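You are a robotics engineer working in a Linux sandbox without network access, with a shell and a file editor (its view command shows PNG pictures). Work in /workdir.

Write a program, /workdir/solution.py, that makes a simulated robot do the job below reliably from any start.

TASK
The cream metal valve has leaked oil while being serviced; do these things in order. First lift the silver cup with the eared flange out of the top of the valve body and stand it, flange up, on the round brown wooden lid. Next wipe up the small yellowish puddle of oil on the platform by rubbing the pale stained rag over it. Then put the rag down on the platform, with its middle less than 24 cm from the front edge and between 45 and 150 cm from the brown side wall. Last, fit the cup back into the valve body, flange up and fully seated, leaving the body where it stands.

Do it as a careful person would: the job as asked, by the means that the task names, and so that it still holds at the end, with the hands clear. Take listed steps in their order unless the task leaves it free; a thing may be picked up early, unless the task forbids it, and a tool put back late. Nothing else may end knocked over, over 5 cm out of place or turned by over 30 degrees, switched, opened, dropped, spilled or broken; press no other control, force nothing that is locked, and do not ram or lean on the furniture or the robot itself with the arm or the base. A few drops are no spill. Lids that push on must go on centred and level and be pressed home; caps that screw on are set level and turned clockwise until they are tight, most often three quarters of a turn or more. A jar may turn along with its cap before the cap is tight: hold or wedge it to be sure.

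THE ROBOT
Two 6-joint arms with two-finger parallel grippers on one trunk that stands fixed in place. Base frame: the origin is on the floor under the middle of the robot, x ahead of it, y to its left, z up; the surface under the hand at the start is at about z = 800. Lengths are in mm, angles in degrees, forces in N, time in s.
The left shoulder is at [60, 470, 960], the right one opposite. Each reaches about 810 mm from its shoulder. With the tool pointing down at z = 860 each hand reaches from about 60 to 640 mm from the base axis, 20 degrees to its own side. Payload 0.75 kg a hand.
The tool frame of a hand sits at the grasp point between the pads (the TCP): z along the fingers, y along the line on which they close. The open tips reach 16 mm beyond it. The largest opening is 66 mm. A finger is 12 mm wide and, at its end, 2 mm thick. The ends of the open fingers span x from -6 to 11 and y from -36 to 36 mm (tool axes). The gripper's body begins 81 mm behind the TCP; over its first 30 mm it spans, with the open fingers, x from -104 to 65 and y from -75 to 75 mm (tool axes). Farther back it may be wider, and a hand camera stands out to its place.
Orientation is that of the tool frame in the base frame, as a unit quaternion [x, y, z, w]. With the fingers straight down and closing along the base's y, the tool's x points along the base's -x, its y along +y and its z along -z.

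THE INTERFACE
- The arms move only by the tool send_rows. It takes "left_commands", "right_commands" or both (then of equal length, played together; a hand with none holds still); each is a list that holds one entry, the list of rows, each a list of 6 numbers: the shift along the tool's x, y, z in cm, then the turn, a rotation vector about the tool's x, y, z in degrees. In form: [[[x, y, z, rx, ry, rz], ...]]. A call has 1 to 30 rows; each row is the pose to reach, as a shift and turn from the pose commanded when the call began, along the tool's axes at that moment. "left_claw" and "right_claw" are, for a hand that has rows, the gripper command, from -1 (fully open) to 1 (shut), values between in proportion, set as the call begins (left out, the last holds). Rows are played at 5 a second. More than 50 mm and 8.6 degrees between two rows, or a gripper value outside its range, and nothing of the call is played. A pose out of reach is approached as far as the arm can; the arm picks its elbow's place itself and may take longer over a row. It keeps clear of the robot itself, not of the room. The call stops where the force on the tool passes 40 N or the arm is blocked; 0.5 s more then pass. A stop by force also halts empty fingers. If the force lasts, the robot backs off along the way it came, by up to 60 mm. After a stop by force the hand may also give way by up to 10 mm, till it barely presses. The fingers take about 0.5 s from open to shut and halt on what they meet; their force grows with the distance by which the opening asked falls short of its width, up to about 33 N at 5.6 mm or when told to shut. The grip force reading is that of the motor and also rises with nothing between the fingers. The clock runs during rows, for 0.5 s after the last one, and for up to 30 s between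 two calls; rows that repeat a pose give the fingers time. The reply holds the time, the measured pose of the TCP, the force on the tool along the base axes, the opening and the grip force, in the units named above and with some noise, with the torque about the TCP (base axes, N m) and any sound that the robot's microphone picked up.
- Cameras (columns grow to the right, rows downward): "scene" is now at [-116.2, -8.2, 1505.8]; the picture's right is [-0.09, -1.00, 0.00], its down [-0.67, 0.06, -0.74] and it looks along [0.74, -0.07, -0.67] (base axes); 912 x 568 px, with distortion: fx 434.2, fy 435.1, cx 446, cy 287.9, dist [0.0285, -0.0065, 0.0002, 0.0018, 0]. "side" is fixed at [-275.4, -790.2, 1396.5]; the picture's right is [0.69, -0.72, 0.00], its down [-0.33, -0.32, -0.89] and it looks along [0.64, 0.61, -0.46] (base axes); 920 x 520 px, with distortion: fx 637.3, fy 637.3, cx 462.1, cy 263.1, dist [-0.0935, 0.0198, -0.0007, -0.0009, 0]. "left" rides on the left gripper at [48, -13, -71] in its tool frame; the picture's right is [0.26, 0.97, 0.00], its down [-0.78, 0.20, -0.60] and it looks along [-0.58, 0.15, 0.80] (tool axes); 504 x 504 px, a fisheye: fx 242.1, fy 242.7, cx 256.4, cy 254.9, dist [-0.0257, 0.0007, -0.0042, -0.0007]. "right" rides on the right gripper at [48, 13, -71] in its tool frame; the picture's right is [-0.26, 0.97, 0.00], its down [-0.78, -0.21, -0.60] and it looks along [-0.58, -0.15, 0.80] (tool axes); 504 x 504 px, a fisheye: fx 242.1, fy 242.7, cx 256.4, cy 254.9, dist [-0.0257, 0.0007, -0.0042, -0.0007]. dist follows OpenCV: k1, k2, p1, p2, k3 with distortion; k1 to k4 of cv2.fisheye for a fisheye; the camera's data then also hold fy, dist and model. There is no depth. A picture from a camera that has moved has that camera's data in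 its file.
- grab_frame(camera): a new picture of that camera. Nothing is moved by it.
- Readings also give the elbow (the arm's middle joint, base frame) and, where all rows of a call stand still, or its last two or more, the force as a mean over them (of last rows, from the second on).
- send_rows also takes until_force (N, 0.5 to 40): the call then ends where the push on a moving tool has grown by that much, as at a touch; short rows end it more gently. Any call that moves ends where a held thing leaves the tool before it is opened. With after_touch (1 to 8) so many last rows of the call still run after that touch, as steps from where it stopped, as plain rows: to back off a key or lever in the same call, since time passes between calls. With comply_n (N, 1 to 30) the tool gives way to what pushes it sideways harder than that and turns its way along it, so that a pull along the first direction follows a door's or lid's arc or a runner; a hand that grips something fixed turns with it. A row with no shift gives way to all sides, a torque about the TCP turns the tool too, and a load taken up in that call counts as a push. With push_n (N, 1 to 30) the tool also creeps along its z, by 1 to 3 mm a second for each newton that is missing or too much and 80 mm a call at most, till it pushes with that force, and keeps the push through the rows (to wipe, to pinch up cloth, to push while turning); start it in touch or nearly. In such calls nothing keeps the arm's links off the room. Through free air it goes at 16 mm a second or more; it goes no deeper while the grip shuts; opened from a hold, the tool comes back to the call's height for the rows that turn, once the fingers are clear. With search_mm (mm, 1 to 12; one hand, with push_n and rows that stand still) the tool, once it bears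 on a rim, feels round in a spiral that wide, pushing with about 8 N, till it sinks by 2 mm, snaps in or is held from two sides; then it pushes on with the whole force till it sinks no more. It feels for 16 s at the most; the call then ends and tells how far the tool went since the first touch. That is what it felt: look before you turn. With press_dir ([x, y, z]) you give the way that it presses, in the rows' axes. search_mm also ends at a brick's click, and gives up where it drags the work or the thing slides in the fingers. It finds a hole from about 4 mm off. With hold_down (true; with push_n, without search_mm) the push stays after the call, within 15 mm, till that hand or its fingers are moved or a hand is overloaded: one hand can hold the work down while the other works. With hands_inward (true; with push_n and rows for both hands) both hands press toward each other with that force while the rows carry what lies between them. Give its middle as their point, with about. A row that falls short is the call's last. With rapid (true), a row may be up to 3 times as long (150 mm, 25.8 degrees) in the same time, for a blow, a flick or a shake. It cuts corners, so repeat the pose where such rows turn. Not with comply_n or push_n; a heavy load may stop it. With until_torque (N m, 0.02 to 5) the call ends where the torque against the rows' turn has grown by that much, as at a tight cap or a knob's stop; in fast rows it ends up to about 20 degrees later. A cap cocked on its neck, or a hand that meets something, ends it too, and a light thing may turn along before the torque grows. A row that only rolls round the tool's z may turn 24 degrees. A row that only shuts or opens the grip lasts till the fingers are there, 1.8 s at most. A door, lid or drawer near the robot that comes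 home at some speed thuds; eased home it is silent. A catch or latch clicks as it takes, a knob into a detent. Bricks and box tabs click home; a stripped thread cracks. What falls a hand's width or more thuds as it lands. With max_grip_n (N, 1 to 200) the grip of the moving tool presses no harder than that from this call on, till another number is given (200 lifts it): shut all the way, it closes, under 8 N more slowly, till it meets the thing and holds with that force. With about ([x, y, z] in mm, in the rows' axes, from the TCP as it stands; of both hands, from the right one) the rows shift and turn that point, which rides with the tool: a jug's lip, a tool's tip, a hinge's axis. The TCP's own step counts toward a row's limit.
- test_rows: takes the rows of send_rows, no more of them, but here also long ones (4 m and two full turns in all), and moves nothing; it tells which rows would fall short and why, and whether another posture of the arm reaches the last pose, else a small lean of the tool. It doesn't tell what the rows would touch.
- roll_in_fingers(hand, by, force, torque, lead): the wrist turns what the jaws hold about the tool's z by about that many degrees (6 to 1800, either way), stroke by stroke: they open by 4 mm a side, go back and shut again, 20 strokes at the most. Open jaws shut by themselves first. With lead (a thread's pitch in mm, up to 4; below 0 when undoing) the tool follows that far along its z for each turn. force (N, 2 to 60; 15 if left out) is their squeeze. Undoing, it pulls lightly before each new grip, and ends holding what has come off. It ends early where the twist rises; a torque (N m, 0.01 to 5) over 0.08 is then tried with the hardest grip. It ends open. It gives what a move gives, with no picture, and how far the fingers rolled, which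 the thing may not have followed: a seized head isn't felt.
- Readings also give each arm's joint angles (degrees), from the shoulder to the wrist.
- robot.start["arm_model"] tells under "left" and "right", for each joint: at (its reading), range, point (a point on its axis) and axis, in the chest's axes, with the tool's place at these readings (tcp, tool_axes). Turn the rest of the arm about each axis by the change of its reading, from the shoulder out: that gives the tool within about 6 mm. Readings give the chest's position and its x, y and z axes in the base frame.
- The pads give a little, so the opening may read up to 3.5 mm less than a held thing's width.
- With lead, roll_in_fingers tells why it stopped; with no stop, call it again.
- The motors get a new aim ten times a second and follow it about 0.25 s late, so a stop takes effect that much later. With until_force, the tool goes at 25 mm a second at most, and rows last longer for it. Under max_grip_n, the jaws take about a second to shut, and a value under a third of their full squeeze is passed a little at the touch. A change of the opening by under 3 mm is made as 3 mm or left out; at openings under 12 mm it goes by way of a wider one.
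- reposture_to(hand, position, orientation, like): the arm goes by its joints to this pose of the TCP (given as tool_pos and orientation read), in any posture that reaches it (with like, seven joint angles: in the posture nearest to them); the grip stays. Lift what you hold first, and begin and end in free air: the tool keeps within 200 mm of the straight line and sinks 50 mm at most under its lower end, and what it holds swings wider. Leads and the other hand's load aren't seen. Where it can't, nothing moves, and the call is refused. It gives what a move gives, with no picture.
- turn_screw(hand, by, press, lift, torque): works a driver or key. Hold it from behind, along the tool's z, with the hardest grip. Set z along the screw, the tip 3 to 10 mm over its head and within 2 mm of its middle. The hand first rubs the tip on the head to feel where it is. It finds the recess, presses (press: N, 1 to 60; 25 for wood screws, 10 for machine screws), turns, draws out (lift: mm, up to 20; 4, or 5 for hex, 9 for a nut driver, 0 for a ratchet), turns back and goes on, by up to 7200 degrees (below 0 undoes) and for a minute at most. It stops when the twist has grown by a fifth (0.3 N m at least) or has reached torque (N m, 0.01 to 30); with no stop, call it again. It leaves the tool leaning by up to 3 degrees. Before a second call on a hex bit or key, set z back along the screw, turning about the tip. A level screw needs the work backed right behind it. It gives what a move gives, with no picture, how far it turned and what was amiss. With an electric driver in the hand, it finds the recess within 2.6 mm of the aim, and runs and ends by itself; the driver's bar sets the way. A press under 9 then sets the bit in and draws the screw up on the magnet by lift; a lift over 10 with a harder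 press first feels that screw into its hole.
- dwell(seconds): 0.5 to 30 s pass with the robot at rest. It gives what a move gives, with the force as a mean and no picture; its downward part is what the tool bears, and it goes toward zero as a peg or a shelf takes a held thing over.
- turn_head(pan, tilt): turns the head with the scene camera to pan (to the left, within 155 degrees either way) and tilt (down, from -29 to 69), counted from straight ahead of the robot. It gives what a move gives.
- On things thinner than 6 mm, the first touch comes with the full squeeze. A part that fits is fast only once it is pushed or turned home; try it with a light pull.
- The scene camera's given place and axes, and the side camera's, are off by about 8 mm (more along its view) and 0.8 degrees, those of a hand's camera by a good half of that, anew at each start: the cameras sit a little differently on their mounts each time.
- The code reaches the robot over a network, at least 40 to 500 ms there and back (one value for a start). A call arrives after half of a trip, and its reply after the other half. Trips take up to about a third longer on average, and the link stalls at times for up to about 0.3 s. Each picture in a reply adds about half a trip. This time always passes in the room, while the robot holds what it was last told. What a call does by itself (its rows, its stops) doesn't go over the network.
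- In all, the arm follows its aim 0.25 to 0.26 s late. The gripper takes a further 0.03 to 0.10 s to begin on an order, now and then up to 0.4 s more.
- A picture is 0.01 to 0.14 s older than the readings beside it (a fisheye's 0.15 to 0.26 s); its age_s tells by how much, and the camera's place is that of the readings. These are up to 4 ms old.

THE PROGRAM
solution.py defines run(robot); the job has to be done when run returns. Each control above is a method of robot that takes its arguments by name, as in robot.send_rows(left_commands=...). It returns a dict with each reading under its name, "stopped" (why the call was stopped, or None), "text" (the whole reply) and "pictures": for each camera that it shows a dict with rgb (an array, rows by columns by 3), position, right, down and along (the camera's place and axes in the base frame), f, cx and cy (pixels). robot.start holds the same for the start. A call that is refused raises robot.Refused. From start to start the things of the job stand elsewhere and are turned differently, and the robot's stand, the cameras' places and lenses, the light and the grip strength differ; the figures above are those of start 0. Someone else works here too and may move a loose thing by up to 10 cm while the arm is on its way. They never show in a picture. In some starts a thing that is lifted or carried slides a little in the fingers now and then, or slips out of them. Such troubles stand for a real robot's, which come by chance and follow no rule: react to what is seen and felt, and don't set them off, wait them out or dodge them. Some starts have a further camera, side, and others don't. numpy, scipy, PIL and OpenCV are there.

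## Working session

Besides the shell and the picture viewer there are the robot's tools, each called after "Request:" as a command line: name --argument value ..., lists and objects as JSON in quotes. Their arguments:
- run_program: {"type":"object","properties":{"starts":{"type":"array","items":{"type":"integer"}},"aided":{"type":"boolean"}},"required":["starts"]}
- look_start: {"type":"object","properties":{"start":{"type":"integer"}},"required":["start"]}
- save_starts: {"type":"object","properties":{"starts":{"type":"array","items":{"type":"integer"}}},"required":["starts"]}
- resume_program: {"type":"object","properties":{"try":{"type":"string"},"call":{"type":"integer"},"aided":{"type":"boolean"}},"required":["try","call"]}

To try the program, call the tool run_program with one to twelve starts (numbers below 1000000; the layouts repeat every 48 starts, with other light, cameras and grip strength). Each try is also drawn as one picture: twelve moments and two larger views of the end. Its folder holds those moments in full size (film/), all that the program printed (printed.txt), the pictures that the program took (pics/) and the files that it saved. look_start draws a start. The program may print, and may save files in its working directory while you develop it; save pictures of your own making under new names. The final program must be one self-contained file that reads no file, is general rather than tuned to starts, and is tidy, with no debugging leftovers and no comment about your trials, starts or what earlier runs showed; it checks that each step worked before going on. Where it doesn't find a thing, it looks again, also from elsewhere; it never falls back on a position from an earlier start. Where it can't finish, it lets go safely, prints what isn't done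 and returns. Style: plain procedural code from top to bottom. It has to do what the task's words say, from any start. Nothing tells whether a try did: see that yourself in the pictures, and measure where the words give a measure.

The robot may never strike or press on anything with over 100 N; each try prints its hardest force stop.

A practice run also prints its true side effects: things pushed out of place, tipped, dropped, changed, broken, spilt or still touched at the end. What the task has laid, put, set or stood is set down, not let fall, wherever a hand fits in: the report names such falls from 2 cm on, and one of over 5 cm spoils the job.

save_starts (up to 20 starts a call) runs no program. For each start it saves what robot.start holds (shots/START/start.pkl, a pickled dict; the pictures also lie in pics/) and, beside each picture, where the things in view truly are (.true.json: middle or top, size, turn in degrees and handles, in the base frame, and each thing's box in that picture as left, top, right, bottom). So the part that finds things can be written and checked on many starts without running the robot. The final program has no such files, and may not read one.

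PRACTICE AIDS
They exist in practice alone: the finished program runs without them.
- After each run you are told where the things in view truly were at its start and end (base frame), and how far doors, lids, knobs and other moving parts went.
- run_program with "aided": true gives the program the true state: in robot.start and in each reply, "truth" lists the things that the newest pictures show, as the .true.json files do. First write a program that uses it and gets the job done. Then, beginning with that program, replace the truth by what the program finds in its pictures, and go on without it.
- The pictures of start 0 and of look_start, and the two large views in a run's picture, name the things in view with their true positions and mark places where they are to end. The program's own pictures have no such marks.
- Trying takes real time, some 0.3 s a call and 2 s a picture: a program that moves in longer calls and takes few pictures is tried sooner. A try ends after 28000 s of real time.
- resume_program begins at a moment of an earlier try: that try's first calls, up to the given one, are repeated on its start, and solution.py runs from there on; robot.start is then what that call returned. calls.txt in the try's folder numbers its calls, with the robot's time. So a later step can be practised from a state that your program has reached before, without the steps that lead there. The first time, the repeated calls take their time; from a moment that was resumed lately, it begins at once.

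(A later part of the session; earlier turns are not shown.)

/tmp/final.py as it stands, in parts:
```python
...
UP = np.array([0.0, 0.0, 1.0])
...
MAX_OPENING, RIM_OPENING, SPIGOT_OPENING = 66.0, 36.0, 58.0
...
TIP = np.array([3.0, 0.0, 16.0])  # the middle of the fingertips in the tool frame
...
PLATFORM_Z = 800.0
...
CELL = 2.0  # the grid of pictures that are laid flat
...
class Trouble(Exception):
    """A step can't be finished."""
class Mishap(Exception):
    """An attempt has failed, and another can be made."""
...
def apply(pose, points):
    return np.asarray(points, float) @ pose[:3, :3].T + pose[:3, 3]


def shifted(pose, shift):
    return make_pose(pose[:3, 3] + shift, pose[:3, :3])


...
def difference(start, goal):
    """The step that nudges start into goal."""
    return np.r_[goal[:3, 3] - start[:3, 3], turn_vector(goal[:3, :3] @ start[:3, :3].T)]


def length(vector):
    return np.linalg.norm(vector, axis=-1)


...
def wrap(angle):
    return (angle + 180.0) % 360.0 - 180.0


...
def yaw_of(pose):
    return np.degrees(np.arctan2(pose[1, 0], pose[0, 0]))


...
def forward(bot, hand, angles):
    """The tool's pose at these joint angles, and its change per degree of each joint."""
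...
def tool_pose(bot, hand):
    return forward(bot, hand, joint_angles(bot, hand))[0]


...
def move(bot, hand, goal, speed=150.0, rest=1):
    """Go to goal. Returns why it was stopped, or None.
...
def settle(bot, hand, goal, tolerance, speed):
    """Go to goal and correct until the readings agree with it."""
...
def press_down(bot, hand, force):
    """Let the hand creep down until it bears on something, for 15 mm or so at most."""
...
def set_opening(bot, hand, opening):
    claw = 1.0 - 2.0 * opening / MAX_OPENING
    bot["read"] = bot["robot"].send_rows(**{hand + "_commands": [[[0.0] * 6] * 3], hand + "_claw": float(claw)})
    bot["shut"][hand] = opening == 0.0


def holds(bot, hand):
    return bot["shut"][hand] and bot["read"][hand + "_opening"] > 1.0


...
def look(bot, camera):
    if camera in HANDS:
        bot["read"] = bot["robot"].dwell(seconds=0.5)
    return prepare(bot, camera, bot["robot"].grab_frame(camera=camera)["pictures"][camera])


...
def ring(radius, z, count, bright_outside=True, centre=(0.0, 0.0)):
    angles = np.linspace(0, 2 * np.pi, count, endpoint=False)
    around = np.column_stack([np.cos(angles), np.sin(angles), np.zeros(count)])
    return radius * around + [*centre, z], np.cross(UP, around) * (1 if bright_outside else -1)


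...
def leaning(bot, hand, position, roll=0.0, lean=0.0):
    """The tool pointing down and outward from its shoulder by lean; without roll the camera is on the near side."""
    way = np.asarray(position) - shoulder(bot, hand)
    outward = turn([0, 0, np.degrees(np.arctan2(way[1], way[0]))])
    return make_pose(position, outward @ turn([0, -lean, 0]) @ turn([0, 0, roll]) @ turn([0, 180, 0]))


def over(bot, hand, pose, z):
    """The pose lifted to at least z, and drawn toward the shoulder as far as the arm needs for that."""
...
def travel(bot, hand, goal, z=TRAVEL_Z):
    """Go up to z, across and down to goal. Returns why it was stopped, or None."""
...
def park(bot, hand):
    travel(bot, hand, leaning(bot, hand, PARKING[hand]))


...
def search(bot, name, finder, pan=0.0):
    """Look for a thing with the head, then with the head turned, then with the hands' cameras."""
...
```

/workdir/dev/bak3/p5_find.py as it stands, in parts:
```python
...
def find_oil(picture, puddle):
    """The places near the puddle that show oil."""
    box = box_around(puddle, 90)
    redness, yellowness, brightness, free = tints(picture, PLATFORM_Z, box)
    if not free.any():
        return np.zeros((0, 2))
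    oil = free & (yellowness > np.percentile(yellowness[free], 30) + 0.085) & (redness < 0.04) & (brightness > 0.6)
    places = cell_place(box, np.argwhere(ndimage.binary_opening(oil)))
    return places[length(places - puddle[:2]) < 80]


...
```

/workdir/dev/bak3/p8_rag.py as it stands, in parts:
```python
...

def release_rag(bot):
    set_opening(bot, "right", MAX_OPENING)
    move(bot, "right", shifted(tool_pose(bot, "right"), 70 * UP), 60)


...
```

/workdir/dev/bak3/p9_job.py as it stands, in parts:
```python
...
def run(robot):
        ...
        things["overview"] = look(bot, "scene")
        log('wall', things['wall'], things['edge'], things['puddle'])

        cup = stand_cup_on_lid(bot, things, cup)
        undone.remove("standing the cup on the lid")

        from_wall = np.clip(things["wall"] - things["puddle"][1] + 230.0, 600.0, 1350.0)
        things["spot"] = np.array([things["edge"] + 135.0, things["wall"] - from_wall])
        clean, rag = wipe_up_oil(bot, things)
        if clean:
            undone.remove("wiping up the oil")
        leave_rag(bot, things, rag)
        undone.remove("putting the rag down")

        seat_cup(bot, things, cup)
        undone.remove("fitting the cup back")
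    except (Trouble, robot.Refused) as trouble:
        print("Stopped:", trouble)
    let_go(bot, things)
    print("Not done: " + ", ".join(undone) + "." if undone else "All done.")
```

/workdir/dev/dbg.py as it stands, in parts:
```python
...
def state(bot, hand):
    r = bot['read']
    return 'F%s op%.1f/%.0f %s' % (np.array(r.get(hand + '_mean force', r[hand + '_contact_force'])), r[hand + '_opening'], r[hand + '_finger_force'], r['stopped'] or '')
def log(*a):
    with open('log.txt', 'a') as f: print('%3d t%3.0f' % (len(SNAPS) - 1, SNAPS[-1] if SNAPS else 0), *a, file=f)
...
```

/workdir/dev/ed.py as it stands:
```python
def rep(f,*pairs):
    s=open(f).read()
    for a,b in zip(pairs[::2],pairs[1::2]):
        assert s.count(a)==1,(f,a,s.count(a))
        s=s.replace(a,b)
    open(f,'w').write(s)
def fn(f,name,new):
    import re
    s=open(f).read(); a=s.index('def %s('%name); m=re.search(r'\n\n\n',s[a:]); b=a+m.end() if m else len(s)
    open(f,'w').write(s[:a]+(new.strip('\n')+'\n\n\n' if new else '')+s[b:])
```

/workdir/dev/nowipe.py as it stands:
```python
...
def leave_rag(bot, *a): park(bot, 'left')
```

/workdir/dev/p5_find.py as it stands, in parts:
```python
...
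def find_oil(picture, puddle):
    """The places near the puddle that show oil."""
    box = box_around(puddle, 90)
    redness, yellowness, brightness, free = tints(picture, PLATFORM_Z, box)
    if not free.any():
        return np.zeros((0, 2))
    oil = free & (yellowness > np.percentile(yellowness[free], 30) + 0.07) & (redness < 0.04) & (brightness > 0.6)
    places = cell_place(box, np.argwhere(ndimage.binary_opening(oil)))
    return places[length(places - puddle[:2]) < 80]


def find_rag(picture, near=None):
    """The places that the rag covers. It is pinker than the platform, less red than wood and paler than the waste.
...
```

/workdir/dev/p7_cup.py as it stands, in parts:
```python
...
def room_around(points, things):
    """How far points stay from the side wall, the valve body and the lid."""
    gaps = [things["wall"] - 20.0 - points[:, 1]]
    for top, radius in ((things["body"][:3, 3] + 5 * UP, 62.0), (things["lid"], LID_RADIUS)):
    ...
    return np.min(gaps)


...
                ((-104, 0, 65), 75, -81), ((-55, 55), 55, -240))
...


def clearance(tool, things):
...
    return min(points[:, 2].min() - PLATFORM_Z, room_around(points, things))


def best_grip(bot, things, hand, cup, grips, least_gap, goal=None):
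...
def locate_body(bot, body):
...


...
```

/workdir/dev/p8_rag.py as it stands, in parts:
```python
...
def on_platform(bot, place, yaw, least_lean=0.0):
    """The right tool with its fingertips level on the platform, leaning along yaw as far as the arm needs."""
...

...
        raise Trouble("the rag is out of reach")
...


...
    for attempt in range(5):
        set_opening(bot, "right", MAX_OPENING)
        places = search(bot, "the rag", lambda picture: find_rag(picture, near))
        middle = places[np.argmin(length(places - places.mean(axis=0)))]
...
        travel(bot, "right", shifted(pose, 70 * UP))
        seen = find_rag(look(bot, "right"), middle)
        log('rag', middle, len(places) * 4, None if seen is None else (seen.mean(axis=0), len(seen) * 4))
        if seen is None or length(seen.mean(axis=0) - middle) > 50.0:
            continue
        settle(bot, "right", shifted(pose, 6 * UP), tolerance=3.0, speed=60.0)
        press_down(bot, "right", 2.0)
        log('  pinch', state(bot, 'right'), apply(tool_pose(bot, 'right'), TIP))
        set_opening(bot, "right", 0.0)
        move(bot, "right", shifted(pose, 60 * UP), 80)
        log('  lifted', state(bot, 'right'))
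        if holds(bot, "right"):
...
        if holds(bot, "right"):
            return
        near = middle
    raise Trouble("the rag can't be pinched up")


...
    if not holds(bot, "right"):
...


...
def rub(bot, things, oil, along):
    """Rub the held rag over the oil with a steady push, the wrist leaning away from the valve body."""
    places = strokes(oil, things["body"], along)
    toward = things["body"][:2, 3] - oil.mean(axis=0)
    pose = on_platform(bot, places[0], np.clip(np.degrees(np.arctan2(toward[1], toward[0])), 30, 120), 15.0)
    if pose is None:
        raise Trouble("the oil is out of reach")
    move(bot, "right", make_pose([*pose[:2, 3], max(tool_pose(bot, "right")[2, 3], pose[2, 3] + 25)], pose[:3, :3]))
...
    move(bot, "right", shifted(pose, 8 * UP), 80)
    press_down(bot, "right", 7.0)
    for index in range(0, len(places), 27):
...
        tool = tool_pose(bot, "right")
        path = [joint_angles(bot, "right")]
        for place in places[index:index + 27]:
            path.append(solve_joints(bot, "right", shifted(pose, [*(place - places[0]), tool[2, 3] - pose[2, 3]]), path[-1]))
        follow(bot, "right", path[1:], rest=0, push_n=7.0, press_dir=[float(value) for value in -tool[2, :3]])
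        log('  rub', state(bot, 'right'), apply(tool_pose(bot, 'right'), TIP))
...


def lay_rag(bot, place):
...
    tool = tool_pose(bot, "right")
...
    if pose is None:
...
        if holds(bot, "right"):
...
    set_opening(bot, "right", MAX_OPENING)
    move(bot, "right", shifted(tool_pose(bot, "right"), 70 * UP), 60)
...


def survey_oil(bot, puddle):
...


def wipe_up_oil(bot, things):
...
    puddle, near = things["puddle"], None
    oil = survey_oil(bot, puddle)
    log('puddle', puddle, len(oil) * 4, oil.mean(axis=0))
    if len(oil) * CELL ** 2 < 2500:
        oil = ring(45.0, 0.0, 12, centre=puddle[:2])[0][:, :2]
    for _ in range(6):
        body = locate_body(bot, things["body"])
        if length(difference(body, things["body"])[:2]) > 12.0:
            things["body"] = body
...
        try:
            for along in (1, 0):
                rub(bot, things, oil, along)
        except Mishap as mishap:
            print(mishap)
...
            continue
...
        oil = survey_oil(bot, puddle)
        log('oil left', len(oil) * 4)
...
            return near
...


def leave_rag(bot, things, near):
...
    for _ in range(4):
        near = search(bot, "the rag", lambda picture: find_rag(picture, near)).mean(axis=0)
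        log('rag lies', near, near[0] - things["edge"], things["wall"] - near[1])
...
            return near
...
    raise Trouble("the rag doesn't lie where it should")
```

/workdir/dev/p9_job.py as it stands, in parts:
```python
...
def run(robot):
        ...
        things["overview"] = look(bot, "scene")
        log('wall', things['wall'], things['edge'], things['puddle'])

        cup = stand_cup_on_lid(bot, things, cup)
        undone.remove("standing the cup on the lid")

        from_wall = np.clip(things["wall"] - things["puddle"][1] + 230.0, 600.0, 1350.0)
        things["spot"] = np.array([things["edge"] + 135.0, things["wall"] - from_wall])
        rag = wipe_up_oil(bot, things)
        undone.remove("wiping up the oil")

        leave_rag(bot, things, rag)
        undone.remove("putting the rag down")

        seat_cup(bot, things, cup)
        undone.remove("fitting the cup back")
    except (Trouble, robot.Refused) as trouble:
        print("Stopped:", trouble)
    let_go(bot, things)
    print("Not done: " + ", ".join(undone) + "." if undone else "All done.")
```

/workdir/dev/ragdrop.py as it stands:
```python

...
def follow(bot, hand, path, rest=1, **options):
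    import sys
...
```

```bash
cd /workdir/dev; python3 - <<'E'
from ed import *
rep('p5_find.py','30) + 0.085)','30) + 0.07)')
fn('p7_cup.py','clearance','''
def gripper_points(tool, opening):
    """Points on the outside of the fingers, the camera, the gripper's body and the wrist."""
    sections = (((-2, 9), opening / 2 + 2, 16), ((-18, 18), opening / 2 + 22, -30), ((30, 70), 35, -60),
                ((-104, 0, 65), 75, -81), ((-55, 55), 55, -240))
    return apply(tool, [(x, y, z) for xs, half, z in sections for x in xs for y in (-half, 0, half)])


def clearance(tool, things):
    """How far the half-open gripper stays from the platform and the things on it."""
    points = gripper_points(tool, RIM_OPENING)
    return min(points[:, 2].min() - PLATFORM_Z, room_around(points, things))
''')
fn('p8_rag.py','pick_rag','''
def pinch_pose(bot, things, place, first_yaw):
    """The right tool on the platform at place, turned so that its open fingers keep off the other things."""
    outward = yaw_of(leaning(bot, "right", [*place, 0.0])) - 180.0
    poses = [on_platform(bot, place, outward + yaw) for yaw in (first_yaw, -20, 0, 30, 60, -60)]
    poses = [pose for pose in poses if pose is not None]
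    if not poses:
        raise Trouble("the rag is out of reach")
    return max(poses, key=lambda pose: min(room_around(gripper_points(pose, MAX_OPENING), things), 5.0))


def pick_rag(bot, things, near):
    """Pinch up the rag's middle. near is where it was let go, or None before it has been handled."""
    for attempt in range(5):
        set_opening(bot, "right", MAX_OPENING)
        places = search(bot, "the rag", lambda picture: find_rag(picture, near))
        middle = places[np.argmin(length(places - places.mean(axis=0)))]
        pose = pinch_pose(bot, things, middle, -40 + 20 * attempt)
        travel(bot, "right", shifted(pose, 70 * UP))
        seen = find_rag(look(bot, "right"), middle)
        log('rag', middle, len(places) * 4, None if seen is None else (seen.mean(axis=0), len(seen) * 4))
        if seen is None or length(seen.mean(axis=0) - middle) > 50.0:
            continue
        settle(bot, "right", shifted(pose, 6 * UP), tolerance=3.0, speed=60.0)
        press_down(bot, "right", 2.0)
        log('  pinch', state(bot, 'right'), apply(tool_pose(bot, 'right'), TIP))
        set_opening(bot, "right", 0.0)
        move(bot, "right", shifted(pose, 60 * UP), 80)
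        log('  lifted', state(bot, 'right'))
        if holds(bot, "right"):
            move(bot, "right", over(bot, "right", pose, PLATFORM_Z + 150), rest=0)
        if holds(bot, "right"):
            return
        near = middle
    raise Trouble("the rag can't be pinched up")


def check_rag(bot):
    if not holds(bot, "right"):
        raise Mishap("The rag has slipped out of the fingers.")
''')
rep('p8_rag.py','''pose[2, 3] + 25)], pose[:3, :3]))
''','''pose[2, 3] + 25)], pose[:3, :3]))
    check_rag(bot)
''','''        if not holds(bot, "right"):
            return
        tool =''','''        check_rag(bot)
        tool =''',
'''apply(tool_pose(bot, 'right'), TIP))


def lay_rag''','''apply(tool_pose(bot, 'right'), TIP))
    check_rag(bot)


def lay_rag''')
fn('p8_rag.py','release_rag','')
fn('p8_rag.py','lay_rag','''
def lay_rag(bot, place):
    """Bring the rag down onto the platform, as long as it is held, and let it go. Returns where that was."""
    tool = tool_pose(bot, "right")
    pose = on_platform(bot, place, np.clip(wrap(yaw_of(tool) - 180.0), -30.0, 120.0))
    if pose is None:
        pose = shifted(tool, UP * (PLATFORM_Z - apply(tool, TIP)[2]))
    for goal, speed in ((over(bot, "right", tool, PLATFORM_Z + 110), 150), (shifted(pose, 100 * UP), 150),
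                        (shifted(pose, 8 * UP), 100)):
        if holds(bot, "right"):
            move(bot, "right", goal, speed)
    set_opening(bot, "right", MAX_OPENING)
    move(bot, "right", shifted(tool_pose(bot, "right"), 70 * UP), 60)
    return tool_pose(bot, "right")[:2, 3]
''')
fn('p8_rag.py','wipe_up_oil','''
def wipe_up_oil(bot, things):
    """Wipe, lay the rag down and look, until no oil shows. Returns where the rag was let go."""
    puddle, near = things["puddle"], None
    oil = survey_oil(bot, puddle)
    log('puddle', puddle, len(oil) * 4, oil.mean(axis=0))
    if len(oil) * CELL ** 2 < 2500:
        oil = ring(45.0, 0.0, 12, centre=puddle[:2])[0][:, :2]
    for _ in range(6):
        body = locate_body(bot, things["body"])
        if length(difference(body, things["body"])[:2]) > 12.0:
            things["body"] = body
        pick_rag(bot, things, near)
        try:
            for along in (1, 0):
                rub(bot, things, oil, along)
        except Mishap as mishap:
            print(mishap)
            near = lay_rag(bot, things["spot"])
            continue
        near = lay_rag(bot, things["spot"])
        if length(near - things["spot"]) > 40.0:
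            near = leave_rag(bot, things, near)
        oil = survey_oil(bot, puddle)
        log('oil left', len(oil) * 4)
        if len(oil) * CELL ** 2 < 30:
            return near
    raise Trouble("some oil is still there")
''')
fn('p8_rag.py','leave_rag','''
def leave_rag(bot, things, near):
    """See to it that the rag's middle lies well within its strip, and off the wiped place. Returns that middle."""
    for _ in range(4):
        near = search(bot, "the rag", lambda picture: find_rag(picture, near)).mean(axis=0)
        log('rag lies', near, near[0] - things["edge"], things["wall"] - near[1])
        if (60.0 < near[0] - things["edge"] < 200.0 and 520.0 < things["wall"] - near[1] < 1430.0
                and length(near - things["puddle"][:2]) > 170.0):
            return near
        pick_rag(bot, things, near)
        near = lay_rag(bot, things["spot"])
    raise Trouble("the rag doesn't lie where it should")
''')
rep('p9_job.py','''            lay_rag(bot, things["spot"])
            release_rag(bot)
''','''            lay_rag(bot, things["spot"])
''','''        clean, rag = wipe_up_oil(bot, things)
        if clean:
            undone.remove("wiping up the oil")
''','''        rag = wipe_up_oil(bot, things)
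        undone.remove("wiping up the oil")

''')
open('nowipe.py','w').write("def wipe_up_oil(*a): return None\ndef leave_rag(bot, *a): park(bot, 'left')\n")
open('ragdrop.py','w').write('''
_follow = follow
COUNT = {'rub': 0, 'n': 0, 'carry': 0}
def follow(bot, hand, path, rest=1, **options):
    import sys
    names = [sys._getframe(k).f_code.co_name for k in (1, 2)]
    far = length(forward(bot, hand, path[-1])[0][:2, 3] - tool_pose(bot, hand)[:2, 3]) > 120
    drop = False
    if hand == 'right' and holds(bot, hand) and bot['held'] is None:
        if COUNT['n'] == 0 and names[1] == 'rub' and far: drop = True
        if COUNT['n'] == 1 and 'push_n' in options: COUNT['rub'] += 1; drop = COUNT['rub'] == 2
        if COUNT['n'] == 2 and names[1] == 'lay_rag' and far: drop = True
    if not drop:
        return _follow(bot, hand, path, rest, **options)
    COUNT['n'] += 1
    _follow(bot, hand, path[:max(1, int(len(path) * np.random.uniform(0.3, 0.8)))], 0, **options)
    set_opening(bot, hand, 40.0)
    if 'push_n' in options: move(bot, hand, shifted(tool_pose(bot, hand), 70 * UP), 60)
    set_opening(bot, hand, 40.0); set_opening(bot, hand, 0.0)
    log('MISHAP rag dropped on purpose', state(bot, hand))
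    return 'dropped'
''')
E
python3 mkfinal.py /tmp/final.py; python3 lint.py /tmp/final.py; ./mk ragdrop.py
```

```text
1558 lines; longest 140
unused local cup_edges picture
unused local body_edges picture
unused set()
```

Request:
run_program --starts '[8,33,34,58]' --aided true

```text
start 8: the program ran to its end; ended at 806 s after 381 calls; force stops 0; side effects: none; picture: runs/029_start8/film.png
truly, at the start (base frame, mm): flanged cup middle [422.0, -137.0, 905.0], turned -96.0 degrees; wooden lid middle [402.0, 240.0, 819.0], turned 42.0 degrees; wiping rag middle [579.0, -328.0, 806.0], its own corners [[458.0, -244.0, 801.0], [508.0, -422.0, 801.0], [663.0, -464.0, 801.0], [610.0, -190.0, 801.0]], 78% lying open; platform front strip top [340.0, -200.0, 800.0], turned -90.0 degrees; valve body seat top [430.0, -137.0, 877.0], turned -84.0 degrees; valve body middle [422.0, -137.0, 841.0], turned -84.0 degrees; pale cotton waste middle [616.0, 374.0, 825.0]; flake of brake lining middle [548.0, 295.0, 801.0], turned -82.0 degrees; stone mortar middle [719.0, 640.0, 859.0], turned -90.0 degrees
truly, at the end (base frame, mm): flanged cup middle [422.0, -137.0, 905.0], turned -98.0 degrees; wooden lid middle [402.0, 240.0, 819.0], turned 42.0 degrees; wiping rag middle [352.0, -473.0, 814.0], its own corners [[370.0, -454.0, 811.0], [342.0, -463.0, 817.0], [323.0, -415.0, 800.0], [349.0, -458.0, 805.0]], 20% lying open; platform front strip top [340.0, -200.0, 800.0], turned -90.0 degrees; valve body seat top [429.0, -137.0, 877.0], turned -84.0 degrees; flake of brake lining middle [548.0, 295.0, 801.0], turned -82.0 degrees; wire brush middle [515.0, -650.0, 820.0], turned -86.0 degrees; degreaser spray trigger middle [527.0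, -816.0, 1025.0], turned to -0.0 degrees (shut 0.0, open 20.0); pale cotton waste middle [616.0, 374.0, 825.0]; plaster chip middle [576.0, 249.0, 802.0], turned -60.0 degrees
truly, parts that move: degreaser spray trigger turns from 0 (shut) to 20 (open) degrees: -0 at the start, -0 to -0 on the way, -0 at the end
The rag has slipped out of the fingers.
The rag has slipped out of the fingers.
All done.

start 33: the program ran to its end; ended at 677 s after 347 calls; force stops 0; side effects: none; picture: runs/029_start33/film.png
truly, at the start (base frame, mm): flanged cup middle [420.0, 53.0, 905.0], turned 111.0 degrees; wooden lid middle [262.0, 206.0, 819.0], turned -89.0 degrees; wiping rag middle [579.0, -278.0, 806.0], its own corners [[458.0, -193.0, 801.0], [508.0, -372.0, 801.0], [663.0, -414.0, 801.0], [610.0, -140.0, 801.0]], 78% lying open; platform front strip top [340.0, -150.0, 800.0], turned -90.0 degrees; valve body seat top [413.0, 49.0, 877.0], turned 122.0 degrees; valve body middle [420.0, 53.0, 841.0], turned 122.0 degrees
truly, at the end (base frame, mm): flanged cup middle [421.0, 51.0, 905.0], turned 111.0 degrees; wooden lid middle [262.0, 206.0, 819.0], turned -89.0 degrees; wiping rag middle [345.0, -432.0, 812.0], its own corners [[381.0, -396.0, 800.0], [342.0, -430.0, 806.0], [322.0, -417.0, 801.0], [363.0, -440.0, 810.0]], 17% lying open; platform front strip top [340.0, -150.0, 800.0], turned -90.0 degrees; valve body seat top [414.0, 49.0, 877.0], turned 123.0 degrees; degreaser spray trigger middle [527.0, -766.0, 1025.0], turned to -0.0 degrees (shut 0.0, open 20.0); wire brush middle [515.0, -600.0, 820.0], turned -86.0 degrees; flake of brake lining middle [548.0, 346.0, 801.0], turned -82.0 degrees; pale cotton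 waste middle [616.0, 424.0, 825.0]; plaster chip middle [576.0, 299.0, 802.0], turned -60.0 degrees; nut middle [614.0, -615.0, 818.0], turned -50.0 degrees
truly, parts that move: degreaser spray trigger turns from 0 (shut) to 20 (open) degrees: -0 at the start, -0 to -0 on the way, -0 at the end
The rag has slipped out of the fingers.
The rag has slipped out of the fingers.
All done.

start 34: the program ran to its end; ended at 517 s after 281 calls; force stops 0; side effects: none; picture: runs/029_start34/film.png
truly, at the start (base frame, mm): flanged cup middle [353.0, 17.0, 905.0], turned 163.0 degrees; wooden lid middle [367.0, 242.0, 819.0], turned 136.0 degrees; wiping rag middle [579.0, -328.0, 806.0], its own corners [[458.0, -243.0, 801.0], [508.0, -422.0, 801.0], [663.0, -464.0, 801.0], [610.0, -190.0, 801.0]], 78% lying open; platform front strip top [340.0, -200.0, 800.0], turned -90.0 degrees; valve body seat top [352.0, 9.0, 877.0], turned 175.0 degrees; valve body middle [354.0, 16.0, 841.0], turned 175.0 degrees; flake of brake lining middle [548.0, 296.0, 801.0], turned -82.0 degrees; oily cotton waste middle [639.0, 173.0, 819.0]
truly, at the end (base frame, mm): flanged cup middle [353.0, 16.0, 905.0], turned 163.0 degrees; wooden lid middle [367.0, 242.0, 819.0], turned 136.0 degrees; wiping rag middle [352.0, -481.0, 812.0], its own corners [[349.0, -454.0, 812.0], [375.0, -490.0, 803.0], [322.0, -473.0, 809.0], [371.0, -479.0, 800.0]], 18% lying open; platform front strip top [340.0, -200.0, 800.0], turned -90.0 degrees; valve body seat top [352.0, 10.0, 877.0], turned 175.0 degrees; wire brush middle [515.0, -650.0, 820.0], turned -86.0 degrees; degreaser spray trigger middle [527.0, -816.0, 1025.0], turned to -0.0 degrees (shut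 0.0, open 20.0); flake of brake lining middle [548.0, 296.0, 801.0], turned -82.0 degrees; pale cotton waste middle [616.0, 374.0, 825.0]
truly, parts that move: degreaser spray trigger turns from 0 (shut) to 20 (open) degrees: -0 at the start, -0 to -0 on the way, -0 at the end
The rag has slipped out of the fingers.
The rag has slipped out of the fingers.
All done.

start 58: the program ran to its end; ended at 720 s after 335 calls; force stops 0; side effects: none; picture: runs/029_start58/film.png
truly, at the start (base frame, mm): flanged cup middle [380.0, 23.0, 905.0], turned 15.0 degrees; wooden lid middle [362.0, 359.0, 819.0], turned 6.0 degrees; wiping rag middle [579.0, -178.0, 806.0], its own corners [[458.0, -93.0, 801.0], [508.0, -272.0, 801.0], [663.0, -314.0, 801.0], [610.0, -40.0, 801.0]], 78% lying open; platform front strip top [340.0, -50.0, 800.0], turned -90.0 degrees; valve body seat top [377.0, 30.0, 877.0], turned 26.0 degrees; valve body middle [380.0, 23.0, 841.0], turned 26.0 degrees
truly, at the end (base frame, mm): flanged cup middle [381.0, 19.0, 905.0], turned 17.0 degrees; wooden lid middle [362.0, 359.0, 819.0], turned 6.0 degrees; wiping rag middle [343.0, -327.0, 817.0], its own corners [[380.0, -286.0, 806.0], [337.0, -312.0, 814.0], [314.0, -305.0, 800.0], [328.0, -330.0, 837.0]], 14% lying open; platform front strip top [340.0, -50.0, 800.0], turned -90.0 degrees; valve body seat top [379.0, 26.0, 877.0], turned 29.0 degrees; degreaser spray trigger middle [527.0, -666.0, 1025.0], turned to -0.0 degrees (shut 0.0, open 20.0); wire brush middle [515.0, -500.0, 820.0], turned -86.0 degrees; flake of brake lining middle [548.0, 446.0, 801.0], turned -82.0 degrees; degreaser spray middle [540.0, -700.0, 935.0], turned -70.0 degrees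; pale cotton waste middle [616.0, 524.0, 825.0]; nut middle [614.0, -515.0, 818.0], turned -50.0 degrees; lid middle [670.0, -675.0, 953.0], turned 110.0 degrees; oily cotton waste middle [639.0, 323.0, 819.0]; steel parts dish middle [640.0, -530.0, 821.0], turned -90.0 degrees; nut middle [640.0, -560.0, 818.0], turned -90.0 degrees
truly, parts that move: degreaser spray trigger turns from 0 (shut) to 20 (open) degrees: -0 at the start, -0 to -0 on the way, -0 at the end
The cup isn't between the fingers.
The rag has slipped out of the fingers.
The rag has slipped out of the fingers.
All done.
```

```bash
cd /workdir/dev; python3 brief.py 029
```

```text
33 s0.86 | llid 52/0/-0 e78 h0.78 t12..12 d24..24 r31 s0.82 =[12.2, 0.2, 0.5] ragop2.9 MISHAP@30(dropped on purpose F[12.7) ragop6.1 MISHAP@33(dropped on purpose F[) ragop6.6 MISHAP@36(dropped on purpose F[) lies112/1148 ragop5.0 lies129/1273 oil0 lies129/1273 | lody 52/0/-0 e120 h0.78 t12..8 d23..24 r32 s0.85 touch6 =[0.9, 0.5, 0.4]
34 s0.80 | llid 52/1/10 e71 h0.60 t13..13 d22..22 r33 s0.67 =[7.4, -2.2, 1.1] ragop2.8 MISHAP@29(dropped on purpose F[16.5) ragop4.5 MISHAP@32(dropped on purpose F[) ragop3.1 MISHAP@35(dropped on purpose F[) lies118/1124 ragop7.0 lies140/1262 oil0 lies140/1262 | lody -90/0/0 e118 h0.69 t12..12 d23..23 r33 s0.81 touch1 =[1.5, 0.0, 0.2]
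58 s0.78 | llid 90/1/-0 e89 STOP@21(e119 left-tool) MISHAP@21(cup isn't between the) h0.64 t30..30 d21..21 r32 s0.22 =[245.2, -38.4, 0.7] | llid 129/1/0 e122 T0@310,122,828 h0.70 t14..14 d22..22 r34 s0.72 =[5.3, -1.2, 0.5] ragop3.0 MISHAP@37(dropped on purpose F[11.6) ragop7.2 MISHAP@40(dropped on purpose F[) ragop5.3 MISHAP@43(dropped on purpose F[) lies112/1152 ragop4.9 lies141/1267 oil0 lies142/1267 | lody 129/0/0 e140 h0.76 t11..11 d23..23 r32 s0.80 touch1 =[0.1, -0.1, 0.3]
8 s0.65 | r_on 52/1/0 e76 h0.76 t12..11 d25..24 r32 s0.84 =[209.2, -37.2, 0.4] | llid 129/0/0 e74 T0@329,52,828 h0.77 t12..12 d22..22 r33 s0.86 =[1.0, 0.5, 0.2] ragop3.0 MISHAP@38(dropped on purpose F[0.3) ragop5.5 MISHAP@41(dropped on purpose F[) ragop7.8 MISHAP@44(dropped on purpose F[3.8) lies112/1183 ragop6.4 lies137/1239 oil0 lies136/1240 | l_on 52/1/0 e79 h0.70 t13..13 d22..23 r32 s0.73 =[213.9, -67.5, 7.2] | rody -90/0/0 e72 T0@329,48,828 h0.76 t10..10 d23..22 r33 s0.78 touch1 =[0.2, 0.2, 0.3]
```

```bash
cd /workdir/dev; grep -E "touch|held|body " ../runs/029_start33/log.txt | tail -18 | cut -c1-140; echo; for d in ../runs/02[3-9]_*; do echo -n "${d##*/} "; grep -E "touch 1 " $d/log.txt | head -1 | sed 's/.*touch 1//' | tr '\n' ' '; grep -c touch $d/log.txt; done | grep '\['
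```

```text
 46 t556   held 0.85 8.0 [266.7 211.6 925.9] [ 52.2   0.   -0.1 -12.4  23.1  32.5  -0.9]
 47 t568   held 0.78 7.7 [454.5  89.4 984.3] [ 51.5   0.    1.6 -10.9  23.6  31.2  -0.6]
 47 t568   body 0.87 seen 0.83 [410.1  45.3 885.2] [-1.2 -1.   0.1  0.1  0.2  0.4]
 48 t575   held 0.79 7.7 [416.4  48.9 957.7] [ 51.4   0.    1.7 -11.   23.7  31.3  -0.2]
 48 t575   touch 1 [-1.7  1.4 -2.4] [-2.8 -0.2 -0.9]
 49 t586   held 0.80 7.5 [417.  50. 959.] [50.7  0.   0.9 -9.8 23.7 31.5 -0.6]
 49 t586   touch 2 [-1.9  1.7 -1.2] [-2.9  1.3 -1. ]
 50 t598   held 0.79 7.5 [419.5  51.2 959.1] [50.7  0.   0.9 -9.9 23.8 31.3 -0.5]
 50 t598   touch 3 [-0.5 -1.2 -3.1] [-2.4 -1.5 -0.7]
 51 t606   held 0.81 7.7 [416.5  50.  939.2] [50.5  0.   0.  -7.4 24.4 32.  -0.7]
 52 t611   held 0.80 7.7 [454.2  88.3 981.4] [50.4  0.   0.  -8.1 23.8 31.8 -0.5]
 52 t611   body 0.87 seen 0.75 [410.3  45.2 885.1] [ 0.2 -0.1  0.1  0.1  0.1  0. ]
 53 t618   held 0.81 7.7 [416.6  48.7 958.4] [50.5  0.  -0.1 -8.5 23.8 31.6 -0.6]
 53 t618   touch 4 [-0.6  1.6 -1.1] [-1.4  0.1 -0.9]
 54 t630   held 0.79 7.7 [419.1  48.6 961. ] [50.5  0.   0.2 -8.6 23.6 32.1 -0.3]
 54 t630   touch 5 [-2.9  0.  -1.8] [-2.9 -0.2 -0.9]
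 55 t642   held 0.84 7.7 [418.   52.2 953.9] [50.5  0.  -0.1 -8.4 24.1 31.6 -0.6]
 55 t642   touch 6 [ 0.1 -0.5 -6.5] [-0.7  0.5 -6. ]

023_start10  [-0.4  1.  -6.9] [ 0.7 -1.1 -6.8] 1
023_start11  [-0.4  0.9 -7. ] [ 1.   0.8 -7. ] 1
023_start13  [-0.8  1.3 -5.2] [-1.   1.9 -4.2] 1
023_start14  [-2.5  0.3  0.1] [-2.   1.9 -0.1] 4
023_start17  [-2.   1.  -1.3] [-0.7  1.4 -0.1] 3
023_start19  [-0.   0.5 -7.2] [-1.4  0.5 -7. ] 1
023_start2  [ 1.   2.3 -3.2] [-1.3  0.2  0.1] 2
023_start4  [-0.9  0.6 -7. ] [-0.8  0.3 -7. ] 1
023_start6  [-0.6  2.4 -3.4] [-1.2 -0.2 -1.9] 4
023_start9  [-0.9  1.7 -6. ] [ 2.1 -0.1 -1.9] 1
024_start16  [-1.1  0.2 -7.1] [-1.1  0.8 -8. ] 1
025_start15  [-0.2  0.4 -6. ] [ 0.5  0.3 -6. ] 1
025_start21  [-0.6  1.  -6.2] [-0.2  1.8 -5.1] 1
026_start10  [-0.3 -0.1 -6.8] [ 0.3 -2.  -5.7] 1
026_start21  [ 1.3  0.8 -7.7] [ 1.9  0.5 -7. ] 1
026_start22  [ 0.   3.6 -4.6] [ 2.6  1.1 -2. ] 1
026_start23  [-1.5 -1.5  0.5] [-2.  -1.3  0.2] 3
026_start24  [-0.1  0.1 -2.3] [-0.5 -1.2 -0.8] 2
026_start25  [-0.5  0.  -6.3] [ 0.1 -0.5 -5.9] 1
026_start30  [-1.2  0.7 -7.6] [-0.   0.9 -6. ] 1
027_start19  [-0.5  1.2 -2.8] [ 0.4  0.6 -2. ] 6
027_start27  [-0.7  1.2 -6.6] [-1.   0.9 -7.1] 1
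027_start30  [ 0.1 -0.5 -4.2] [ 2.  -1.6 -3.7] 1
027_start35  [-0.4  1.1 -5.3] [-0.1 -0.2 -4.9] 1
027_start56  [ 0.2 -0.4 -7.5] [ 0.3 -0.6 -6.9] 1
028_start18  [-0.3  0.8 -6.3] [ 1.  -0.3 -5.9] 1
028_start20  [-1.4  4.2 -2.3] [-2.1  2.1 -0.1] 2
028_start21  [-0.5  1.  -5.7] [-0.5  0.3 -5. ] 1
028_start28  [ 0.4  0.1 -7.9] [-0.4  0.3 -8. ] 1
028_start31  [-0.3  0.5 -7.7] [ 1.8 -0.  -7.9] 1
029_start33  [-1.7  1.4 -2.4] [-2.8 -0.2 -0.9] 6
029_start34  [-1.5  1.  -8. ] [ 0.5  0.  -2.9] 1
029_start58  [-0.8  0.9 -6.9] [-0.2  0.3 -6. ] 1
029_start8  [-0.6  1.8 -5.6] [ 0.5  1.5 -6.1] 1
```

```bash
cd /workdir/dev; cp p[0-9]_*.py bak3/; awk 'length>120 && $1 !~ /^log/ {print FILENAME":"FNR": "$0}' p[0-9]_*.py
```

```text
p3_cam.py:58:     rail = np.r_[np.linspace((-18, -150, -76), (-18, 150, -76), 20), np.linspace((-18, 150, -130), (-18, -150, -130), 20)]
p3_cam.py:138:             misses = np.array([np.concatenate([((project(picture, apply(trial, points)) - targets) * normals).sum(axis=1)
p3_cam.py:139:                                                for picture, points, normals, targets, _ in matches]) for trial in tried])
p3_cam.py:160:     ways = np.round(np.arctan2(ahead[..., 0] - pixels[..., 0], pixels[..., 1] - ahead[..., 1]) * 8 / np.pi).astype(int) % 16
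p3_cam.py:232:                                  make_pose(shifts[np.argmax(scores), 0]), [5, 5, 6, 0.3, 0.3, 0.3], (5, 3, 2, 2), prior=np.eye(4))
p4_things.py:60:     """The outline of the flange. Seen from close above, only its top's sharp edges count; seen edge on, fewer points."""
p4_things.py:66:     under = chosen((points - FLANGE_HEIGHT * UP, np.sign(eye[2] + FLANGE_HEIGHT) * tangents), facing == (eye[2] > -FLANGE_HEIGHT))
p4_things.py:78:     for radius, z, count, bright_outside in ((32.0, -7.7, 50, True), (21.25, -28.0, 36, False), (15.5, -28.0, 30, True)):
p4_things.py:80:         parts.append(chosen(inner, through_mouth(eye, inner[0], 35.5, 0.0) & (through_mouth(eye, inner[0], 32.0, -7.7) | (z > -10))))
p4_things.py:83:         parts += [chosen(mouth, through_mouth(eye, mouth[0], 32.0, -7.7)), *(ring(2.8, 0.0, 10, centre=(x, 1.75)) for x in (-46.35, 46.35))]
p4_things.py:89:     holes = [ring(2.0, 0.0, 6, centre=(x, y)) for x in (-23.5, 23.5) for y in (-23.5, 23.5)] if length(eye) < 400 else []
p4_things.py:121:     return make_pose(rotation=turn([0, 0, bearing - 90.0])) @ make_pose([0.0, radius, -depth] - rotation @ TIP, rotation)
p5_find.py:13:     return (red - green) / np.maximum(green, 0.3), 2 * green - red - blue, green, ndimage.binary_erosion(usable, iterations=2)
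p5_find.py:108:     (_, _, now, free), (_, _, then, was_free) = (tints(view, PLATFORM_Z + 25.0, FALL_AREA) for view in (picture, earlier))
p5_find.py:132:     for box, rests in [(box_around(last_place, 130), standing)] + [(box_around(place, 90), standing + fallen) for place in places]:
p5_find.py:174:         fits.append(fit_outline([picture], cup_edges, pose @ make_pose(rotation=turn([0, 0, spin])), [20] * 6, (8, 5, 3, 2, 2)))
p6_look.py:56:     for hand, x, y in (("left", 400, 50), ("left", 400, 300), ("left", 400, 600), ("right", 400, -150), ("right", 520, -280)):
p7_cup.py:110:         cup, share = best_fit(suited_to(picture, expected), cup_edges, scattered(expected, spread, tool[:3, 3]), [20] * 6)
p7_cup.py:189:         choices.append((2 * min(posture(bot, bot["hand"], tool)[1], 14) + 40 * min(seen, 0.7) - 0.06 * length(aside), aside))
p7_cup.py:332:             cup = search(bot, "the cup", lambda picture: find_cup(picture, things["overview"], last_place, ruled_out), pan)
p8_rag.py:82:             path.append(solve_joints(bot, "right", shifted(pose, [*(place - places[0]), tool[2, 3] - pose[2, 3]]), path[-1]))
```

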